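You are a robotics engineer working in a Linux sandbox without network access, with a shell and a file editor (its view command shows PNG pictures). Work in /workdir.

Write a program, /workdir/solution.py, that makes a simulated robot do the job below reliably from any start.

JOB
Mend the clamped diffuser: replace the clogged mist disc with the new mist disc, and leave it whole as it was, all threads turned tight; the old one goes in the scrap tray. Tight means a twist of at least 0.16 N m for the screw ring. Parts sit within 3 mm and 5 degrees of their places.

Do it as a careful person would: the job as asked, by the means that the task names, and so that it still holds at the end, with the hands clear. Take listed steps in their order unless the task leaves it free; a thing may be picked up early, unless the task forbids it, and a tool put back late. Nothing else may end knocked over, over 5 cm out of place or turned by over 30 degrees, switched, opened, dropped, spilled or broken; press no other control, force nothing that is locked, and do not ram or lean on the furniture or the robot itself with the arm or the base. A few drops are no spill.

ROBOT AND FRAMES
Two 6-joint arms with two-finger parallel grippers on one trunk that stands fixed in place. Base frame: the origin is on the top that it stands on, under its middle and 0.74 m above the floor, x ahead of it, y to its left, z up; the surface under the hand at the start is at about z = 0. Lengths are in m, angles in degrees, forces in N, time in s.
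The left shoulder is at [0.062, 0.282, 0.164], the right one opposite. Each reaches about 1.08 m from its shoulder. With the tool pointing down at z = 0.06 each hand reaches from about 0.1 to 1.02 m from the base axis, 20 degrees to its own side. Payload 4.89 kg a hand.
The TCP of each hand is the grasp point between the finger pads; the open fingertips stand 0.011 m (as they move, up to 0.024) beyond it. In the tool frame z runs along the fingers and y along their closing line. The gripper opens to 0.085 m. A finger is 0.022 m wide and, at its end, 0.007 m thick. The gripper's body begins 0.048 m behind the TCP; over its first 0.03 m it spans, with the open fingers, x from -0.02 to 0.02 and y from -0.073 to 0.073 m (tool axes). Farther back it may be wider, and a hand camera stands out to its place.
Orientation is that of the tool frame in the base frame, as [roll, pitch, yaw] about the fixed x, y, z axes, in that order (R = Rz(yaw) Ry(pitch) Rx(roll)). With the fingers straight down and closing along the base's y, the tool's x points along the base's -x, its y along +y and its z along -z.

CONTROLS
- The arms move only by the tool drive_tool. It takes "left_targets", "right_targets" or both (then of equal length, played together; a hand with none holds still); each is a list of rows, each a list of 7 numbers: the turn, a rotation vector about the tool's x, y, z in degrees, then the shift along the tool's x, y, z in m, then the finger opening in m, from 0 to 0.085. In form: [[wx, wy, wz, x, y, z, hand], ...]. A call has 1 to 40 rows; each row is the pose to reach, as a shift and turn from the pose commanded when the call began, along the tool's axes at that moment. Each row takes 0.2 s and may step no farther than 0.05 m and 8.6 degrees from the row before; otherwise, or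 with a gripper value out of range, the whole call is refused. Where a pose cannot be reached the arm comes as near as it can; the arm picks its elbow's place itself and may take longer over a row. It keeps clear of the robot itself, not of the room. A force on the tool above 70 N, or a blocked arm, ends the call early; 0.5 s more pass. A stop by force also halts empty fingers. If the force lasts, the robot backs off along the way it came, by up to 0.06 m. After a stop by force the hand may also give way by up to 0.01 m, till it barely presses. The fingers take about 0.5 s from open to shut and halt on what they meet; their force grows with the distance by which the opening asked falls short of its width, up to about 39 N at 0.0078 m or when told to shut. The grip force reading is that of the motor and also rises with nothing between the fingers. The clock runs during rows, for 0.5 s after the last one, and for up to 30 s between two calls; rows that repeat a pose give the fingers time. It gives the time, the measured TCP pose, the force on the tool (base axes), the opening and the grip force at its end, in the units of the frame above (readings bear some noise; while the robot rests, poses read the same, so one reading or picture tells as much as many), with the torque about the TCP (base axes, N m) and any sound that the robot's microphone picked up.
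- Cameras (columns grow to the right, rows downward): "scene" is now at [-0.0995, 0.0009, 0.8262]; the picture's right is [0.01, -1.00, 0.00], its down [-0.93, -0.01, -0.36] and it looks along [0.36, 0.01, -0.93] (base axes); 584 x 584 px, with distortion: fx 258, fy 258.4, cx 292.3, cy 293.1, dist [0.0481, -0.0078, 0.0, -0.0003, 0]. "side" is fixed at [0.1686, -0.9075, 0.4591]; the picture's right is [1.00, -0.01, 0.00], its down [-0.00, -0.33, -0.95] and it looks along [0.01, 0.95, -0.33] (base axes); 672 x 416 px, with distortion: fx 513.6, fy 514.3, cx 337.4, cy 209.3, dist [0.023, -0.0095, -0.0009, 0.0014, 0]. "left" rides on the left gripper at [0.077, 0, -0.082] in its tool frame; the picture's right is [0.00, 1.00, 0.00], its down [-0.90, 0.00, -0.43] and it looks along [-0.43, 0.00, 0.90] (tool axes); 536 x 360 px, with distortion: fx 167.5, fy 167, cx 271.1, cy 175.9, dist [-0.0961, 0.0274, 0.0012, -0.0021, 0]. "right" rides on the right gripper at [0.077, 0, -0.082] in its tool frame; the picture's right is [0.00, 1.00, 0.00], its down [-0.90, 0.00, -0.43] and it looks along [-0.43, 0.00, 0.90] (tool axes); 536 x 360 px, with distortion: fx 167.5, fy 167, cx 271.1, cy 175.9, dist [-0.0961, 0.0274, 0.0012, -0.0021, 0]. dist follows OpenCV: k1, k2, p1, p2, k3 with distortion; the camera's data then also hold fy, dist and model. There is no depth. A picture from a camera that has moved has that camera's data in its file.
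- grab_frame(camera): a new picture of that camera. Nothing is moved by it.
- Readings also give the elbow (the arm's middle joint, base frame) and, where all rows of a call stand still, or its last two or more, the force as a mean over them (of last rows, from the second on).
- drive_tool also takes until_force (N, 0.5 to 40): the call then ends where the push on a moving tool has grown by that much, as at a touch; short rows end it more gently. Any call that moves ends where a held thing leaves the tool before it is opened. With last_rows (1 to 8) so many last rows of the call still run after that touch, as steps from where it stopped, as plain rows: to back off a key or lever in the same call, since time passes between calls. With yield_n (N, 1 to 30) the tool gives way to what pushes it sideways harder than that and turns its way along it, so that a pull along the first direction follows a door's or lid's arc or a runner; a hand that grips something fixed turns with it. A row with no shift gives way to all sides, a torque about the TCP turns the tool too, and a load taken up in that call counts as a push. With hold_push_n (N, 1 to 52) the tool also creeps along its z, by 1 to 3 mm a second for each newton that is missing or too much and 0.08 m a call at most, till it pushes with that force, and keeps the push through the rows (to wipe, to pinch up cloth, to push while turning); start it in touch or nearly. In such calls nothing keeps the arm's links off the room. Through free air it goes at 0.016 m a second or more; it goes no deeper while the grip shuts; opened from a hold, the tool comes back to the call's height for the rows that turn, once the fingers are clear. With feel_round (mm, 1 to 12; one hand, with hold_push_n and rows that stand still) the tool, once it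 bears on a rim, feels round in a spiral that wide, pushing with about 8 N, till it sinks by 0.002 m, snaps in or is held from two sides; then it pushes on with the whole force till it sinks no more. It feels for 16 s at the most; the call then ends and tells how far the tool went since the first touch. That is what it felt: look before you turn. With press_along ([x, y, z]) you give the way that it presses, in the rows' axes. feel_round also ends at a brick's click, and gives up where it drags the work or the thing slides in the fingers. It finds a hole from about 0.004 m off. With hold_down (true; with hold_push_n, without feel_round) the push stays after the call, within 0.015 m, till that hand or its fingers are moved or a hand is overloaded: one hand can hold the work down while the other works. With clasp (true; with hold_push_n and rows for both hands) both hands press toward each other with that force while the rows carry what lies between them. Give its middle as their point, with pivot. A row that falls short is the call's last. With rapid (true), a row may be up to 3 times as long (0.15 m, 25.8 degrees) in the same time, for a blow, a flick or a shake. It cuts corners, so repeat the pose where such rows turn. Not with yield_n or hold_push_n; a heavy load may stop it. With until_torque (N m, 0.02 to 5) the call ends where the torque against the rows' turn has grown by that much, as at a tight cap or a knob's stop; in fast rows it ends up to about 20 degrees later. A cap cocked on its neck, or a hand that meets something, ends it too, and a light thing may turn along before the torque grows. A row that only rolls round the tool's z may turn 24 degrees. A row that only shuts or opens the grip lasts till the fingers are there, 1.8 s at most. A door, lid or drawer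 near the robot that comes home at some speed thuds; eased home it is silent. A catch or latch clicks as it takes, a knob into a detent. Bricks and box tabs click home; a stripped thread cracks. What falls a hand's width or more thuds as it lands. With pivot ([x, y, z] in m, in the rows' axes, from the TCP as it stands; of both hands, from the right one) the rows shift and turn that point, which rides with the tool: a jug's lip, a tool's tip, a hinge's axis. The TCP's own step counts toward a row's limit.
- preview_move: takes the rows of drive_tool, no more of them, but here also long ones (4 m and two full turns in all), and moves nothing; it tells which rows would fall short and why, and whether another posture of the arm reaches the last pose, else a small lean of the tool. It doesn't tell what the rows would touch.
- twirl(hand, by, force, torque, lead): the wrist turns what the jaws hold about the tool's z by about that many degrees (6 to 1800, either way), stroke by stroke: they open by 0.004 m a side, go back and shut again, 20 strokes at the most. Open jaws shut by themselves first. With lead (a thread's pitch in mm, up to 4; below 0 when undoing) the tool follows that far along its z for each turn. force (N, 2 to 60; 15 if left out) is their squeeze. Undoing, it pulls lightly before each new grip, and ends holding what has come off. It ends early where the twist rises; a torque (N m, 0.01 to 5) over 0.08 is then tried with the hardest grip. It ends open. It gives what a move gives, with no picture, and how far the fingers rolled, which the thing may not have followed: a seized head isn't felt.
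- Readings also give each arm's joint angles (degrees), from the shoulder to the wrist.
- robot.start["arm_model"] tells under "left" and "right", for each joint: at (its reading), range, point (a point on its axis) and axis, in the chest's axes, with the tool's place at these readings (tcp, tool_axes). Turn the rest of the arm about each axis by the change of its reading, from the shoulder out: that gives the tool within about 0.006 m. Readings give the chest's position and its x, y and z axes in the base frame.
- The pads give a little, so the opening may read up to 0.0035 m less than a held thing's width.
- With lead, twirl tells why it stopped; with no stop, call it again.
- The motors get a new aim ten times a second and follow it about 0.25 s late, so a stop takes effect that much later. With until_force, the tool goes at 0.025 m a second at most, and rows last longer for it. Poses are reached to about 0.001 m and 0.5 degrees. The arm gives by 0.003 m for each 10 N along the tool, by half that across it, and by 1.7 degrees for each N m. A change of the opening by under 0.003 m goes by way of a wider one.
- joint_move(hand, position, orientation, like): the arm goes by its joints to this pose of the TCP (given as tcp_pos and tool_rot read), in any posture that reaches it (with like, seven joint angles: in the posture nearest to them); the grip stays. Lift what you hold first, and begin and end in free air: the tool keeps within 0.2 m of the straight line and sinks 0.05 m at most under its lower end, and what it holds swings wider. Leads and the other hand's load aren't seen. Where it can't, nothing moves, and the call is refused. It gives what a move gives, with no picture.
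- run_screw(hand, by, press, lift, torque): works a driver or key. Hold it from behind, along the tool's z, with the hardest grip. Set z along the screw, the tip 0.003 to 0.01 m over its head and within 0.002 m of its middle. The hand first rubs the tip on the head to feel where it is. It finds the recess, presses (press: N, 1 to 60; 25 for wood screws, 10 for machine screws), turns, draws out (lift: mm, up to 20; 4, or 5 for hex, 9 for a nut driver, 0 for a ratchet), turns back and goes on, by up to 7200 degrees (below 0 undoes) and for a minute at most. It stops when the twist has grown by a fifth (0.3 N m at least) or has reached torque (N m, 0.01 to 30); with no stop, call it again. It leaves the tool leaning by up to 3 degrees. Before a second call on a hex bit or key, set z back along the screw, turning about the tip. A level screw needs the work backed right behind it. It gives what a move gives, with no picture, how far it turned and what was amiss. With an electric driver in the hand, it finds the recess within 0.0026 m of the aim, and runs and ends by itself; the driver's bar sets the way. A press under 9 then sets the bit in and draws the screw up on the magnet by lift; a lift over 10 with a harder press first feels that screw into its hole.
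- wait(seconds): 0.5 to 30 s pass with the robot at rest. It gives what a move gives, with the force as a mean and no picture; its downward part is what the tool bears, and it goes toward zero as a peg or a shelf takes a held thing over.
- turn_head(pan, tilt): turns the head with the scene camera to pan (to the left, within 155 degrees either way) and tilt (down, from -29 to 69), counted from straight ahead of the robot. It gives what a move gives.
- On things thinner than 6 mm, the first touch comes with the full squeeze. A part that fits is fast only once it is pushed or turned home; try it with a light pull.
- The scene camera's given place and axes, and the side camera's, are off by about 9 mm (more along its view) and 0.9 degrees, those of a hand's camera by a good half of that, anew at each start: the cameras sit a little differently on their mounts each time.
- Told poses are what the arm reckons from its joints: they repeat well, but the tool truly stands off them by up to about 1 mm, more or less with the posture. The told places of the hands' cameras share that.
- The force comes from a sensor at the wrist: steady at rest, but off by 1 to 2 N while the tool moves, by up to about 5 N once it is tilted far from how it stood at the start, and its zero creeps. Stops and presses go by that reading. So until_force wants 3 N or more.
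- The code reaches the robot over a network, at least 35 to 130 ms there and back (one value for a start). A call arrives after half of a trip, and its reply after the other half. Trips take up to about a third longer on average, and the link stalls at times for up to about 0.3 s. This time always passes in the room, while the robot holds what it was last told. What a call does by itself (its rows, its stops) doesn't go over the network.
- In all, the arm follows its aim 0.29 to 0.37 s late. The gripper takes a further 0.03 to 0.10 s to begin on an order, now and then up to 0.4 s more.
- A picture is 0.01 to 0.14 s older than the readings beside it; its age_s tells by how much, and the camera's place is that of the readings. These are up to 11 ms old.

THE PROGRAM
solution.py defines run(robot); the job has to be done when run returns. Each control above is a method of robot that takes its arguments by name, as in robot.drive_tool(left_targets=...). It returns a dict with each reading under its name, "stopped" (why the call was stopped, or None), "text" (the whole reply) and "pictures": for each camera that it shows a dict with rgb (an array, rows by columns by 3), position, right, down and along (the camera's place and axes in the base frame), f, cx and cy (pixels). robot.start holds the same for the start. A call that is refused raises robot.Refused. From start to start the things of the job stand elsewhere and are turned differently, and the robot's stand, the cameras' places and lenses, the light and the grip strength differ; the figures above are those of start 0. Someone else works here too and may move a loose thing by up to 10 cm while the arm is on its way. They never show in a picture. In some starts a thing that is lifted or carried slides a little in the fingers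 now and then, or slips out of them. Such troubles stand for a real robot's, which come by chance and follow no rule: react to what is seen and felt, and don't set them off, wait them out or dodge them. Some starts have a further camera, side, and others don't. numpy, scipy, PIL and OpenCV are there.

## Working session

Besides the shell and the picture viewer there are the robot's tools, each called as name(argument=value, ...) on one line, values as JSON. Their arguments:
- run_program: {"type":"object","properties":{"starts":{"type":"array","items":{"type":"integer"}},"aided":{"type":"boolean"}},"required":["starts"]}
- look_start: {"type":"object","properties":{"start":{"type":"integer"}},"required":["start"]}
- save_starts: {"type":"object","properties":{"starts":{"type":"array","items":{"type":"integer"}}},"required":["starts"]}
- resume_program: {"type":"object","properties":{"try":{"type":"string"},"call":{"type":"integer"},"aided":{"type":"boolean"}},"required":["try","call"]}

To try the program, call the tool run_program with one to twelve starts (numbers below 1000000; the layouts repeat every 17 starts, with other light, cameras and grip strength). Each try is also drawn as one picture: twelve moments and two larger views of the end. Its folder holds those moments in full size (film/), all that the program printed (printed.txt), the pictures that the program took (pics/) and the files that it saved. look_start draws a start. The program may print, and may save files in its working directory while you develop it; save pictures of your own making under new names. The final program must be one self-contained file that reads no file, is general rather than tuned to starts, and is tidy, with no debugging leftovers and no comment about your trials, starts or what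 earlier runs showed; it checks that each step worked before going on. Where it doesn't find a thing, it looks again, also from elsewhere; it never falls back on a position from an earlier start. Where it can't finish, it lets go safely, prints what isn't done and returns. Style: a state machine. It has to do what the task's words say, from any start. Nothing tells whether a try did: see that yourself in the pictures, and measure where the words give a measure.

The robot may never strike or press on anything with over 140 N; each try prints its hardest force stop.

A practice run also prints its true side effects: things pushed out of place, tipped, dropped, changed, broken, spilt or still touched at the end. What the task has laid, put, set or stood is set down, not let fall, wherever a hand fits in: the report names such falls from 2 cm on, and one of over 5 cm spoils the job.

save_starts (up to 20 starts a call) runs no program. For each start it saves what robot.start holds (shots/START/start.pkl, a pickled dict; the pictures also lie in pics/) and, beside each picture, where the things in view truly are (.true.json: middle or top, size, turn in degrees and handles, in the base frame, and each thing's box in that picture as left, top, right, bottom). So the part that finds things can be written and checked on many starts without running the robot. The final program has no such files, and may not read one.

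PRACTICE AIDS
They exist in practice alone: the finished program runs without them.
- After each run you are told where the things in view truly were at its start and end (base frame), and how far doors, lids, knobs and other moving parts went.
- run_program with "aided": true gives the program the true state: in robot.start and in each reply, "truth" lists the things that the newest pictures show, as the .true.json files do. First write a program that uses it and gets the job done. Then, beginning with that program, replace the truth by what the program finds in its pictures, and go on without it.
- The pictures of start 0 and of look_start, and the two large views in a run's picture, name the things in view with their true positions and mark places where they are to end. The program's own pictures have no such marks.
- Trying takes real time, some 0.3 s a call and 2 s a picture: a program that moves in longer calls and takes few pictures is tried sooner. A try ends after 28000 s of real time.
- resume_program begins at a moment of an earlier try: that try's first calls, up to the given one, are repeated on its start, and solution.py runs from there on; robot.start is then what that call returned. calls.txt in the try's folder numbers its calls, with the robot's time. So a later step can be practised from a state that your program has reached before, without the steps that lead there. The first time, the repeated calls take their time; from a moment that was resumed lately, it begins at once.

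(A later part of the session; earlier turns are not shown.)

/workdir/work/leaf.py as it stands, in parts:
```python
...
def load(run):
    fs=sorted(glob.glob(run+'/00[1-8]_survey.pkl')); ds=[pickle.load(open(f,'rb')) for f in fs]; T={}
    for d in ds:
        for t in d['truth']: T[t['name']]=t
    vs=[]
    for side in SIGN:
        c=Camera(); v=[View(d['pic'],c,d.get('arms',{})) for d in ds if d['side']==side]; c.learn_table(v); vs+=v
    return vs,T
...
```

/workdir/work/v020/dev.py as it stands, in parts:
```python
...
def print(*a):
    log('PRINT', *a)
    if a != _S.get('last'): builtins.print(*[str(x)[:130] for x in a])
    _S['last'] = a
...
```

View /workdir/runs/037_start308/film.png

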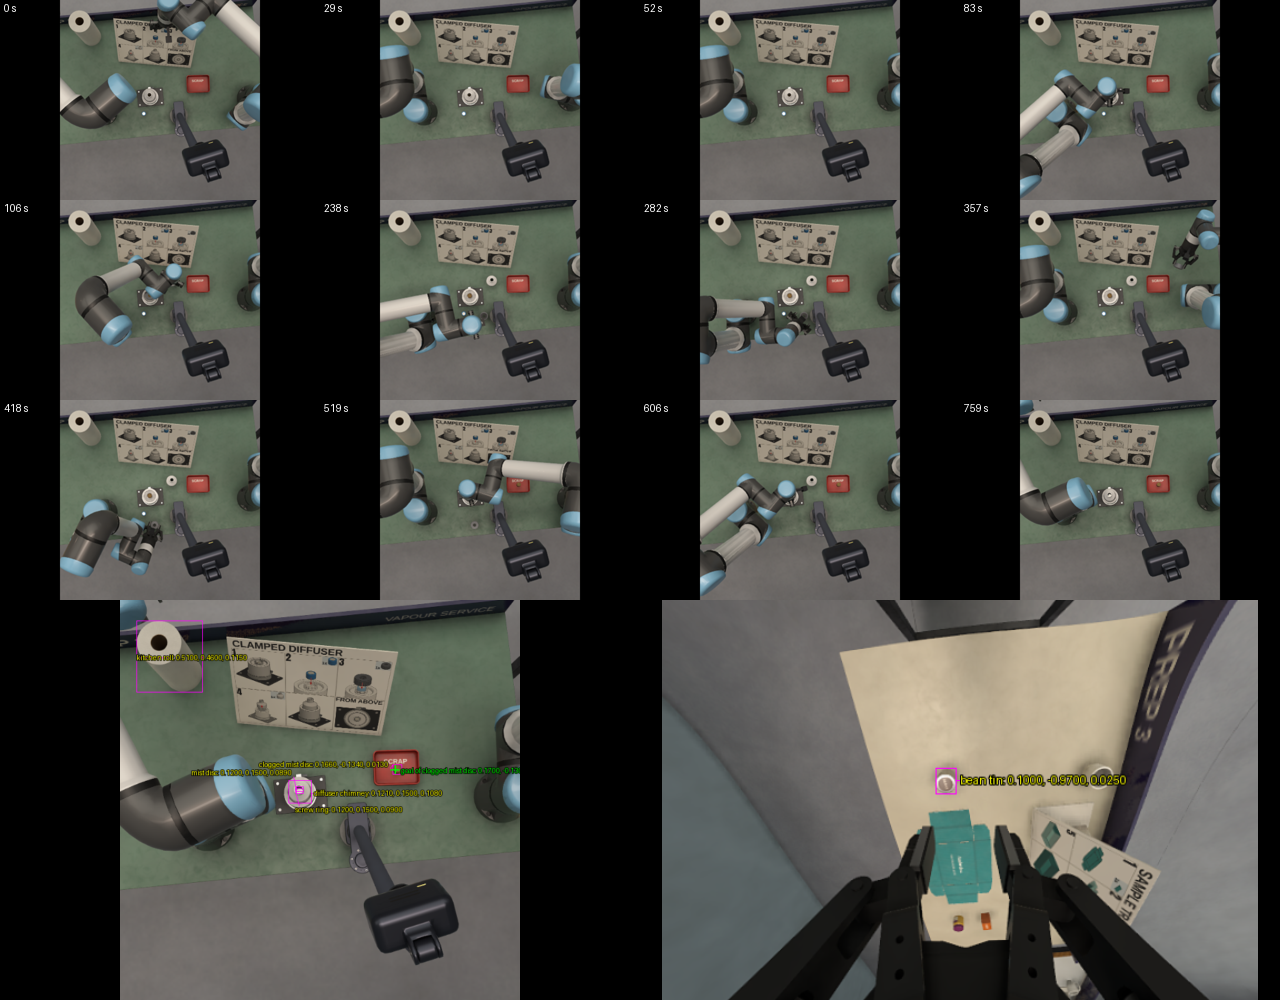

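run_program(starts=[318,319,320,321,322,323,324,325,326,327,328,329])

```text
start 318: the program ran to its end; ended at 524 s after 158 calls; force stops 0; side effects: none; picture: runs/038_start318/film.png
truly, at the start (base frame, m): mist disc middle [0.171, 0.174, 0.009], turned 77.0 degrees; screw ring middle [0.07, 0.1, 0.09], turned -90.0 degrees; diffuser chimney middle [0.07, 0.1, 0.108], turned -90.0 degrees; scrap tray top [0.12, -0.18, 0.004], turned -94.0 degrees; leaflet middle [0.369, -0.016, 0.133], turned -85.0 degrees; kitchen roll middle [0.46, 0.41, 0.115], turned -50.0 degrees
truly, at the end (base frame, m): mist disc middle [0.07, 0.101, 0.089], turned 35.0 degrees; screw ring middle [0.07, 0.1, 0.09], turned 61.0 degrees; diffuser chimney middle [0.07, 0.1, 0.108], turned -90.0 degrees; clogged mist disc middle [0.119, -0.184, 0.013], turned -128.0 degrees; scrap tray top [0.12, -0.18, 0.004], turned -94.0 degrees; kitchen roll middle [0.46, 0.41, 0.115], turned -50.0 degrees; bean tin middle [0.05, -1.02, 0.025], turned -82.0 degrees
The diffuser is mended.

start 319: the program ran to its end; ended at 593 s after 193 calls; force stops 0; side effects: none; picture: runs/038_start319/film.png
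truly, at the start (base frame, m): mist disc middle [0.063, 0.273, 0.009], turned -20.0 degrees; screw ring middle [0.12, 0.05, 0.09], turned -90.0 degrees; diffuser chimney middle [0.12, 0.05, 0.108], turned -90.0 degrees; scrap tray top [0.17, -0.23, 0.004], turned -94.0 degrees; kitchen roll middle [0.51, 0.36, 0.115], turned -50.0 degrees; leaflet middle [0.393, -0.023, 0.133], turned -84.0 degrees
truly, at the end (base frame, m): mist disc middle [0.12, 0.05, 0.089], turned -85.0 degrees; screw ring middle [0.12, 0.05, 0.09], turned 74.0 degrees; diffuser chimney middle [0.12, 0.05, 0.108], turned -90.0 degrees; clogged mist disc middle [0.167, -0.231, 0.013], turned -144.0 degrees; scrap tray top [0.17, -0.23, 0.004], turned -94.0 degrees; kitchen roll middle [0.51, 0.36, 0.115], turned -50.0 degrees; bean tin middle [0.1, -1.07, 0.025], turned -82.0 degrees
The diffuser is mended.

start 320: the program ran to its end; ended at 575 s after 179 calls; force stops 0; side effects: none; picture: runs/038_start320/film.png
truly, at the start (base frame, m): mist disc middle [0.154, 0.218, 0.009], turned -180.0 degrees; screw ring middle [0.12, 0.05, 0.09], turned -90.0 degrees; diffuser chimney middle [0.12, 0.05, 0.108], turned -90.0 degrees; clogged mist disc middle [0.12, 0.05, 0.089], turned -90.0 degrees; scrap tray top [0.17, -0.23, 0.004], turned -94.0 degrees; kitchen roll middle [0.51, 0.36, 0.115], turned -50.0 degrees; leaflet middle [0.394, 0.027, 0.133], turned -91.0 degrees
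truly, at the end (base frame, m): mist disc middle [0.12, 0.05, 0.089], turned 163.0 degrees; screw ring middle [0.12, 0.05, 0.09], turned -100.0 degrees; diffuser chimney middle [0.12, 0.05, 0.108], turned -90.0 degrees; clogged mist disc middle [0.166, -0.233, 0.013], turned -145.0 degrees; scrap tray top [0.17, -0.23, 0.004], turned -94.0 degrees; kitchen roll middle [0.51, 0.36, 0.115], turned -50.0 degrees; bean tin middle [0.1, -1.07, 0.025], turned -82.0 degrees
The diffuser is mended.

start 321: the program ran to its end; ended at 557 s after 179 calls; force stops 0; side effects: none; picture: runs/038_start321/film.png
truly, at the start (base frame, m): mist disc middle [0.01, 0.231, 0.009], turned -70.0 degrees; screw ring middle [0.12, 0.05, 0.09], turned -90.0 degrees; diffuser chimney middle [0.12, 0.05, 0.108], turned -90.0 degrees; clogged mist disc middle [0.12, 0.05, 0.089], turned -90.0 degrees; scrap tray top [0.17, -0.23, 0.004], turned -94.0 degrees; kitchen roll middle [0.51, 0.36, 0.115], turned -50.0 degrees; leaflet middle [0.427, -0.046, 0.133], turned -106.0 degrees
truly, at the end (base frame, m): mist disc middle [0.119, 0.05, 0.089], turned -101.0 degrees; screw ring middle [0.12, 0.05, 0.09], turned -101.0 degrees; diffuser chimney middle [0.121, 0.05, 0.108], turned -90.0 degrees; clogged mist disc middle [0.173, -0.231, 0.013], turned -144.0 degrees; scrap tray top [0.17, -0.23, 0.004], turned -94.0 degrees; kitchen roll middle [0.51, 0.36, 0.115], turned -50.0 degrees; bean tin middle [0.1, -1.07, 0.025], turned -82.0 degrees
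The diffuser is mended.

start 322: the program ran to its end; ended at 548 s after 180 calls; force stops 0; side effects: none; picture: runs/038_start322/film.png
truly, at the start (base frame, m): mist disc middle [0.243, 0.233, 0.009], turned -71.0 degrees; diffuser chimney middle [0.12, 0.05, 0.108], turned -90.0 degrees; scrap tray top [0.17, -0.23, 0.004], turned -94.0 degrees; kitchen roll middle [0.51, 0.36, 0.115], turned -50.0 degrees; leaflet middle [0.466, -0.058, 0.133], turned -89.0 degrees
truly, at the end (base frame, m): mist disc middle [0.12, 0.05, 0.089], turned -83.0 degrees; screw ring middle [0.12, 0.05, 0.09], turned -106.0 degrees; diffuser chimney middle [0.119, 0.05, 0.108], turned -90.0 degrees; clogged mist disc middle [0.169, -0.232, 0.013], turned -159.0 degrees; scrap tray top [0.17, -0.23, 0.004], turned -94.0 degrees; kitchen roll middle [0.51, 0.36, 0.115], turned -50.0 degrees; bean tin middle [0.1, -1.07, 0.025], turned -82.0 degrees
The diffuser is mended.

start 323: the program ran to its end; ended at 572 s after 180 calls; force stops 0; side effects: none; picture: runs/038_start323/film.png
truly, at the start (base frame, m): mist disc middle [0.049, 0.184, 0.009], turned -109.0 degrees; screw ring middle [0.12, 0.05, 0.09], turned -90.0 degrees; diffuser chimney middle [0.12, 0.05, 0.108], turned -90.0 degrees; clogged mist disc middle [0.12, 0.05, 0.089], turned -90.0 degrees; scrap tray top [0.17, -0.23, 0.004], turned -94.0 degrees; kitchen roll middle [0.51, 0.36, 0.115], turned -50.0 degrees; leaflet middle [0.377, -0.037, 0.133], turned -88.0 degrees
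truly, at the end (base frame, m): mist disc middle [0.12, 0.05, 0.089], turned -136.0 degrees; screw ring middle [0.12, 0.05, 0.09], turned -103.0 degrees; diffuser chimney middle [0.12, 0.05, 0.108], turned -90.0 degrees; clogged mist disc middle [0.168, -0.232, 0.013], turned -159.0 degrees; scrap tray top [0.17, -0.23, 0.004], turned -94.0 degrees; kitchen roll middle [0.51, 0.36, 0.115], turned -50.0 degrees; bean tin middle [0.1, -1.07, 0.025], turned -82.0 degrees
The diffuser is mended.

start 324: the program ran to its end; ended at 555 s after 179 calls; force stops 0; side effects: none; picture: runs/038_start324/film.png
truly, at the start (base frame, m): mist disc middle [0.211, 0.233, 0.009], turned 60.0 degrees; diffuser chimney middle [0.12, 0.05, 0.108], turned -90.0 degrees; clogged mist disc middle [0.12, 0.05, 0.089], turned -90.0 degrees; scrap tray top [0.17, -0.23, 0.004], turned -94.0 degrees; kitchen roll middle [0.51, 0.36, 0.115], turned -50.0 degrees; leaflet middle [0.428, 0.007, 0.133], turned -105.0 degrees
truly, at the end (base frame, m): mist disc middle [0.12, 0.051, 0.089], turned 46.0 degrees; screw ring middle [0.12, 0.05, 0.09], turned -103.0 degrees; diffuser chimney middle [0.12, 0.049, 0.108], turned -90.0 degrees; clogged mist disc middle [0.168, -0.233, 0.013], turned -144.0 degrees; scrap tray top [0.17, -0.23, 0.004], turned -94.0 degrees; kitchen roll middle [0.51, 0.36, 0.115], turned -50.0 degrees; bean tin middle [0.1, -1.07, 0.025], turned -82.0 degrees
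The diffuser is mended.

start 325: the program ran to its end; ended at 643 s after 204 calls; force stops 0; side effects: none; picture: runs/038_start325/film.png
truly, at the start (base frame, m): mist disc middle [0.03, 0.195, 0.009], turned -145.0 degrees; screw ring middle [0.12, 0.15, 0.09], turned -90.0 degrees; diffuser chimney middle [0.12, 0.15, 0.108], turned -90.0 degrees; clogged mist disc middle [0.12, 0.15, 0.089], turned -90.0 degrees; scrap tray top [0.17, -0.13, 0.004], turned -94.0 degrees; kitchen roll middle [0.51, 0.46, 0.115], turned -50.0 degrees; leaflet middle [0.402, 0.09, 0.133], turned -101.0 degrees
truly, at the end (base frame, m): mist disc middle [0.12, 0.15, 0.089], turned 175.0 degrees; screw ring middle [0.12, 0.15, 0.09], turned 32.0 degrees; diffuser chimney middle [0.121, 0.15, 0.108], turned -96.0 degrees; clogged mist disc middle [0.171, -0.129, 0.013], turned -106.0 degrees; scrap tray top [0.17, -0.13, 0.004], turned -94.0 degrees; kitchen roll middle [0.51, 0.46, 0.115], turned -50.0 degrees; bean tin middle [0.1, -0.97, 0.025], turned -82.0 degrees
The diffuser is mended.

start 326: the program ran to its end; ended at 594 s after 192 calls; force stops 0; side effects: none; picture: runs/038_start326/film.png
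truly, at the start (base frame, m): mist disc middle [0.063, 0.298, 0.009], turned -77.0 degrees; diffuser chimney middle [0.07, 0.1, 0.108], turned -90.0 degrees; scrap tray top [0.12, -0.18, 0.004], turned -94.0 degrees; kitchen roll middle [0.46, 0.41, 0.115], turned -50.0 degrees; leaflet middle [0.339, 0.022, 0.133], turned -105.0 degrees
truly, at the end (base frame, m): mist disc middle [0.07, 0.1, 0.089], turned -86.0 degrees; screw ring middle [0.07, 0.1, 0.09], turned 34.0 degrees; diffuser chimney middle [0.07, 0.1, 0.108], turned -90.0 degrees; clogged mist disc middle [0.117, -0.185, 0.013], turned -68.0 degrees; scrap tray top [0.12, -0.18, 0.004], turned -94.0 degrees; kitchen roll middle [0.46, 0.41, 0.115], turned -50.0 degrees; bean tin middle [0.05, -1.02, 0.025], turned -82.0 degrees
The diffuser is mended.

start 327: the program ran to its end; ended at 579 s after 181 calls; force stops 0; side effects: none; picture: runs/038_start327/film.png
truly, at the start (base frame, m): mist disc middle [0.263, -0.388, 0.009], turned 28.0 degrees; screw ring middle [0.08, -0.15, 0.09], turned 90.0 degrees; diffuser chimney middle [0.08, -0.15, 0.108], turned 90.0 degrees; scrap tray top [0.03, 0.13, 0.004], turned 86.0 degrees
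truly, at the end (base frame, m): mist disc middle [0.08, -0.149, 0.089], turned 21.0 degrees; screw ring middle [0.08, -0.15, 0.09], turned -159.0 degrees; diffuser chimney middle [0.081, -0.151, 0.108], turned 90.0 degrees; clogged mist disc middle [0.027, 0.128, 0.013], turned 50.0 degrees; scrap tray top [0.03, 0.13, 0.004], turned 86.0 degrees
The diffuser is mended.

start 328: the program ran to its end; ended at 546 s after 172 calls; force stops 0; side effects: none; picture: runs/038_start328/film.png
truly, at the start (base frame, m): mist disc middle [0.133, 0.311, 0.009], turned -174.0 degrees; screw ring middle [0.07, 0.15, 0.09], turned -90.0 degrees; diffuser chimney middle [0.07, 0.15, 0.108], turned -90.0 degrees; scrap tray top [0.12, -0.13, 0.004], turned -94.0 degrees; kitchen roll middle [0.46, 0.46, 0.115], turned -50.0 degrees
truly, at the end (base frame, m): mist disc middle [0.07, 0.15, 0.089], turned 107.0 degrees; screw ring middle [0.07, 0.15, 0.09], turned 25.0 degrees; diffuser chimney middle [0.07, 0.151, 0.108], turned -100.0 degrees; clogged mist disc middle [0.125, -0.132, 0.013], turned 139.0 degrees; scrap tray top [0.121, -0.13, 0.004], turned -94.0 degrees; kitchen roll middle [0.46, 0.46, 0.115], turned -50.0 degrees; bean tin middle [0.05, -0.97, 0.025], turned -82.0 degrees
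The diffuser is mended.

start 329: the program ran to its end; ended at 518 s after 170 calls; force stops 0; side effects: none; picture: runs/038_start329/film.png
truly, at the start (base frame, m): mist disc middle [0.221, 0.249, 0.009], turned -121.0 degrees; diffuser chimney middle [0.12, 0.05, 0.108], turned -90.0 degrees; scrap tray top [0.17, -0.23, 0.004], turned -94.0 degrees; kitchen roll middle [0.51, 0.36, 0.115], turned -50.0 degrees; leaflet middle [0.387, -0.033, 0.133], turned -80.0 degrees
truly, at the end (base frame, m): mist disc middle [0.119, 0.051, 0.089], turned 116.0 degrees; screw ring middle [0.12, 0.05, 0.09], turned -99.0 degrees; diffuser chimney middle [0.121, 0.05, 0.108], turned -90.0 degrees; clogged mist disc middle [0.164, -0.23, 0.013], turned -144.0 degrees; scrap tray top [0.17, -0.23, 0.004], turned -94.0 degrees; kitchen roll middle [0.51, 0.36, 0.115], turned -50.0 degrees; bean tin middle [0.1, -1.07, 0.025], turned -82.0 degrees
The diffuser is mended.
```

```bash
cd /workdir; md5sum solution.py work/final_037.py; ls runs/038_start329; grep -i -E "twirl" runs/038_start329/calls.txt | cut -c1-400; echo; for d in runs/037_start* runs/038_start*; do echo "$d: tight twirls $(grep -i twirl $d/calls.txt | grep -c -i 'torque') | $(tr '\n' ' ' < $d/printed.txt)"; done
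```

```text
4e49961f29f28548d123019935bacce0  solution.py
4e49961f29f28548d123019935bacce0  work/final_037.py
calls.txt
film
film.png
pics
printed.txt
solution.py
54 187.8 s twirl
56 221.9 s twirl
140 451.4 s twirl
142 465.2 s twirl

runs/037_start306: tight twirls 0 | While taking off the chimney: the chimney slipped out of the fingers. The diffuser is mended. 
runs/037_start307: tight twirls 0 | The diffuser is mended. 
runs/037_start308: tight twirls 0 | While unscrewing the ring: the screw ring slipped out of the fingers. The diffuser is mended. 
runs/037_start309: tight twirls 0 | The diffuser is mended. 
runs/037_start310: tight twirls 0 | The diffuser is mended. 
runs/037_start311: tight twirls 0 | The diffuser is mended. 
runs/037_start312: tight twirls 0 | The diffuser is mended. 
runs/037_start313: tight twirls 0 | The diffuser is mended. 
runs/037_start314: tight twirls 0 | The diffuser is mended. 
runs/037_start315: tight twirls 0 | The diffuser is mended. 
runs/037_start316: tight twirls 0 | The diffuser is mended. 
runs/037_start317: tight twirls 0 | The diffuser is mended. 
runs/038_start318: tight twirls 0 | The diffuser is mended. 
runs/038_start319: tight twirls 0 | The diffuser is mended. 
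runs/038_start320: tight twirls 0 | The diffuser is mended. 
runs/038_start321: tight twirls 0 | The diffuser is mended. 
runs/038_start322: tight twirls 0 | The diffuser is mended. 
runs/038_start323: tight twirls 0 | The diffuser is mended. 
runs/038_start324: tight twirls 0 | The diffuser is mended. 
runs/038_start325: tight twirls 0 | The diffuser is mended. 
runs/038_start326: tight twirls 0 | The diffuser is mended. 
runs/038_start327: tight twirls 0 | The diffuser is mended. 
runs/038_start328: tight twirls 0 | The diffuser is mended. 
runs/038_start329: tight twirls 0 | The diffuser is mended. 
```

View /workdir/runs/038_start328/film.png

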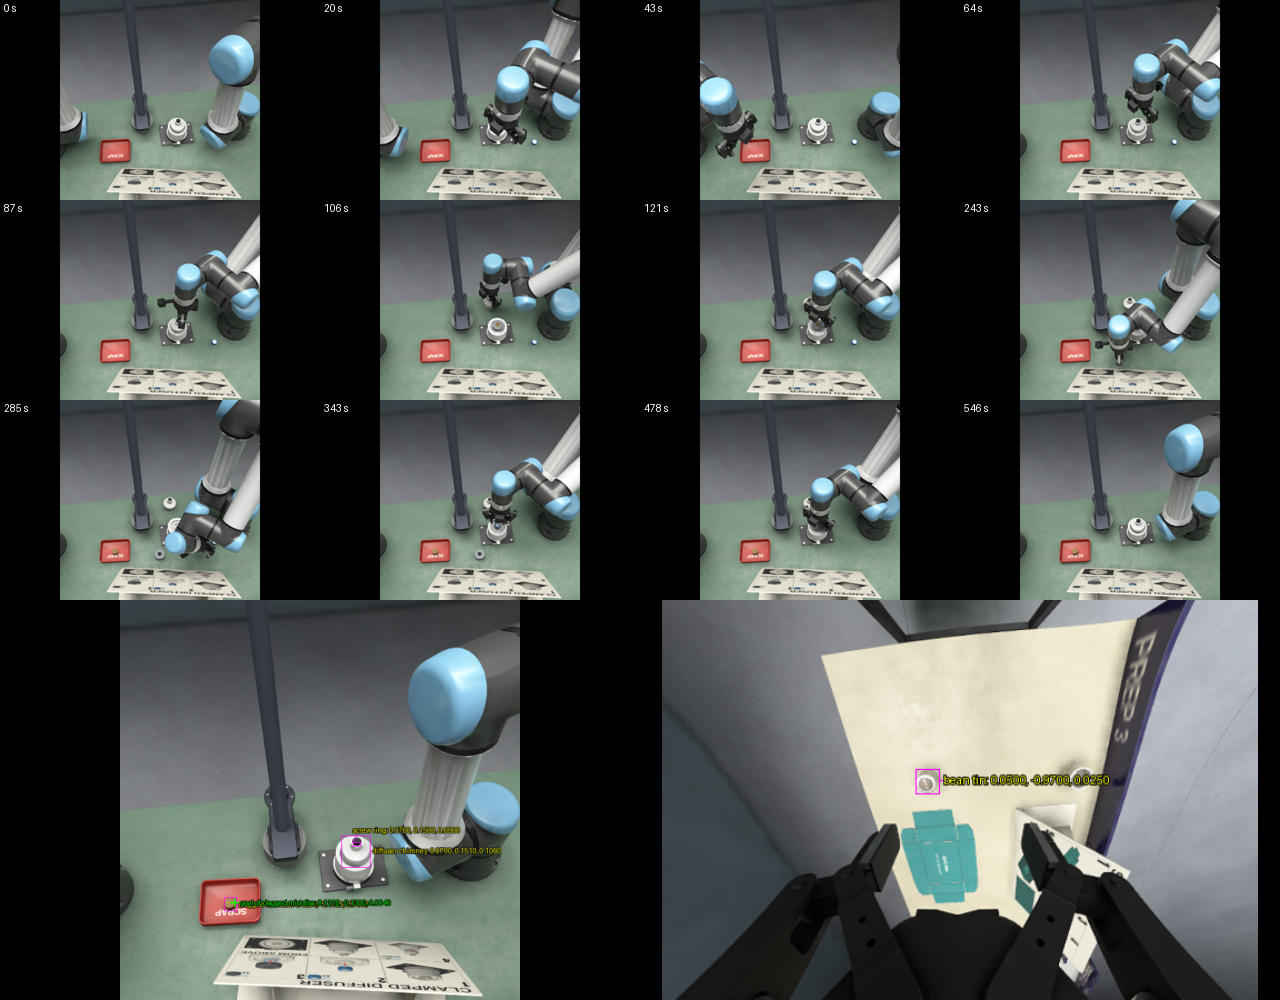

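```bash
cd /workdir; ls runs/038_start328/pics | grep png | tr '\n' ' '; echo; python3 - <<'E'
import glob,json,numpy as np,cv2
fs=sorted(glob.glob('runs/038_start328/pics/*_left.png'))
tiles=[]
for f in fs:
    j=json.load(open(f[:-4]+'.json'))
    p=np.array(j['position']); d=np.array([0.07,0.15,0.115])-p
    if np.linalg.norm(d)>0.2: continue
    n=int(f.split('/')[-1].split('_')[0])
    l=np.array([j['right'],j['down'],j['along']])@d
    u,v=j['cx']+j['f']*l[0]/l[2], j['cy']+j['f']*l[1]/l[2]
    im=cv2.imread(f); t=cv2.getRectSubPix(im,(110,110),(float(u),float(v)))
    t=cv2.resize(t,(330,330),interpolation=cv2.INTER_CUBIC); cv2.putText(t,str(n),(5,20),0,0.6,(0,255,255),1)
    tiles.append(t)
print(len(tiles))
tiles=tiles[:5]+tiles[-3:]
cv2.imwrite('work/chim_close.png',np.vstack([np.hstack(tiles[:4]),np.hstack(tiles[4:8])]))
E
```

```text
000_left.png 000_right.png 000_scene.png 000_side.png 005_left.png 008_left.png 010_left.png 013_left.png 018_right.png 021_right.png 023_right.png 026_right.png 035_left.png 038_left.png 040_left.png 043_left.png 045_left.png 049_left.png 067_left.png 087_left.png 094_left.png 101_left.png 105_left.png 108_left.png 118_left.png 122_left.png 126_left.png 131_left.png 136_left.png 138_left.png 142_left.png 146_left.png 150_left.png 155_left.png 160_left.png 162_left.png 165_left.png 176_left.png 178_left.png 182_left.png 185_left.png 189_left.png 194_left.png 199_left.png 201_left.png 
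29
```

View /workdir/work/chim_close.png

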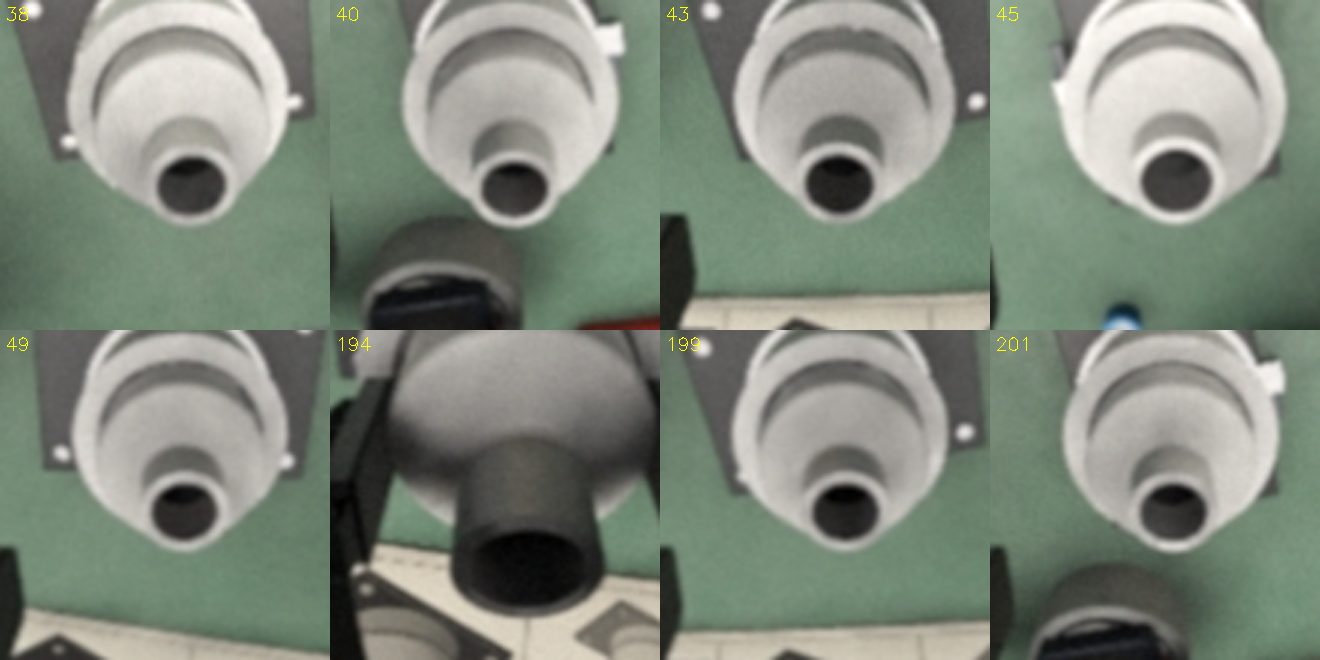

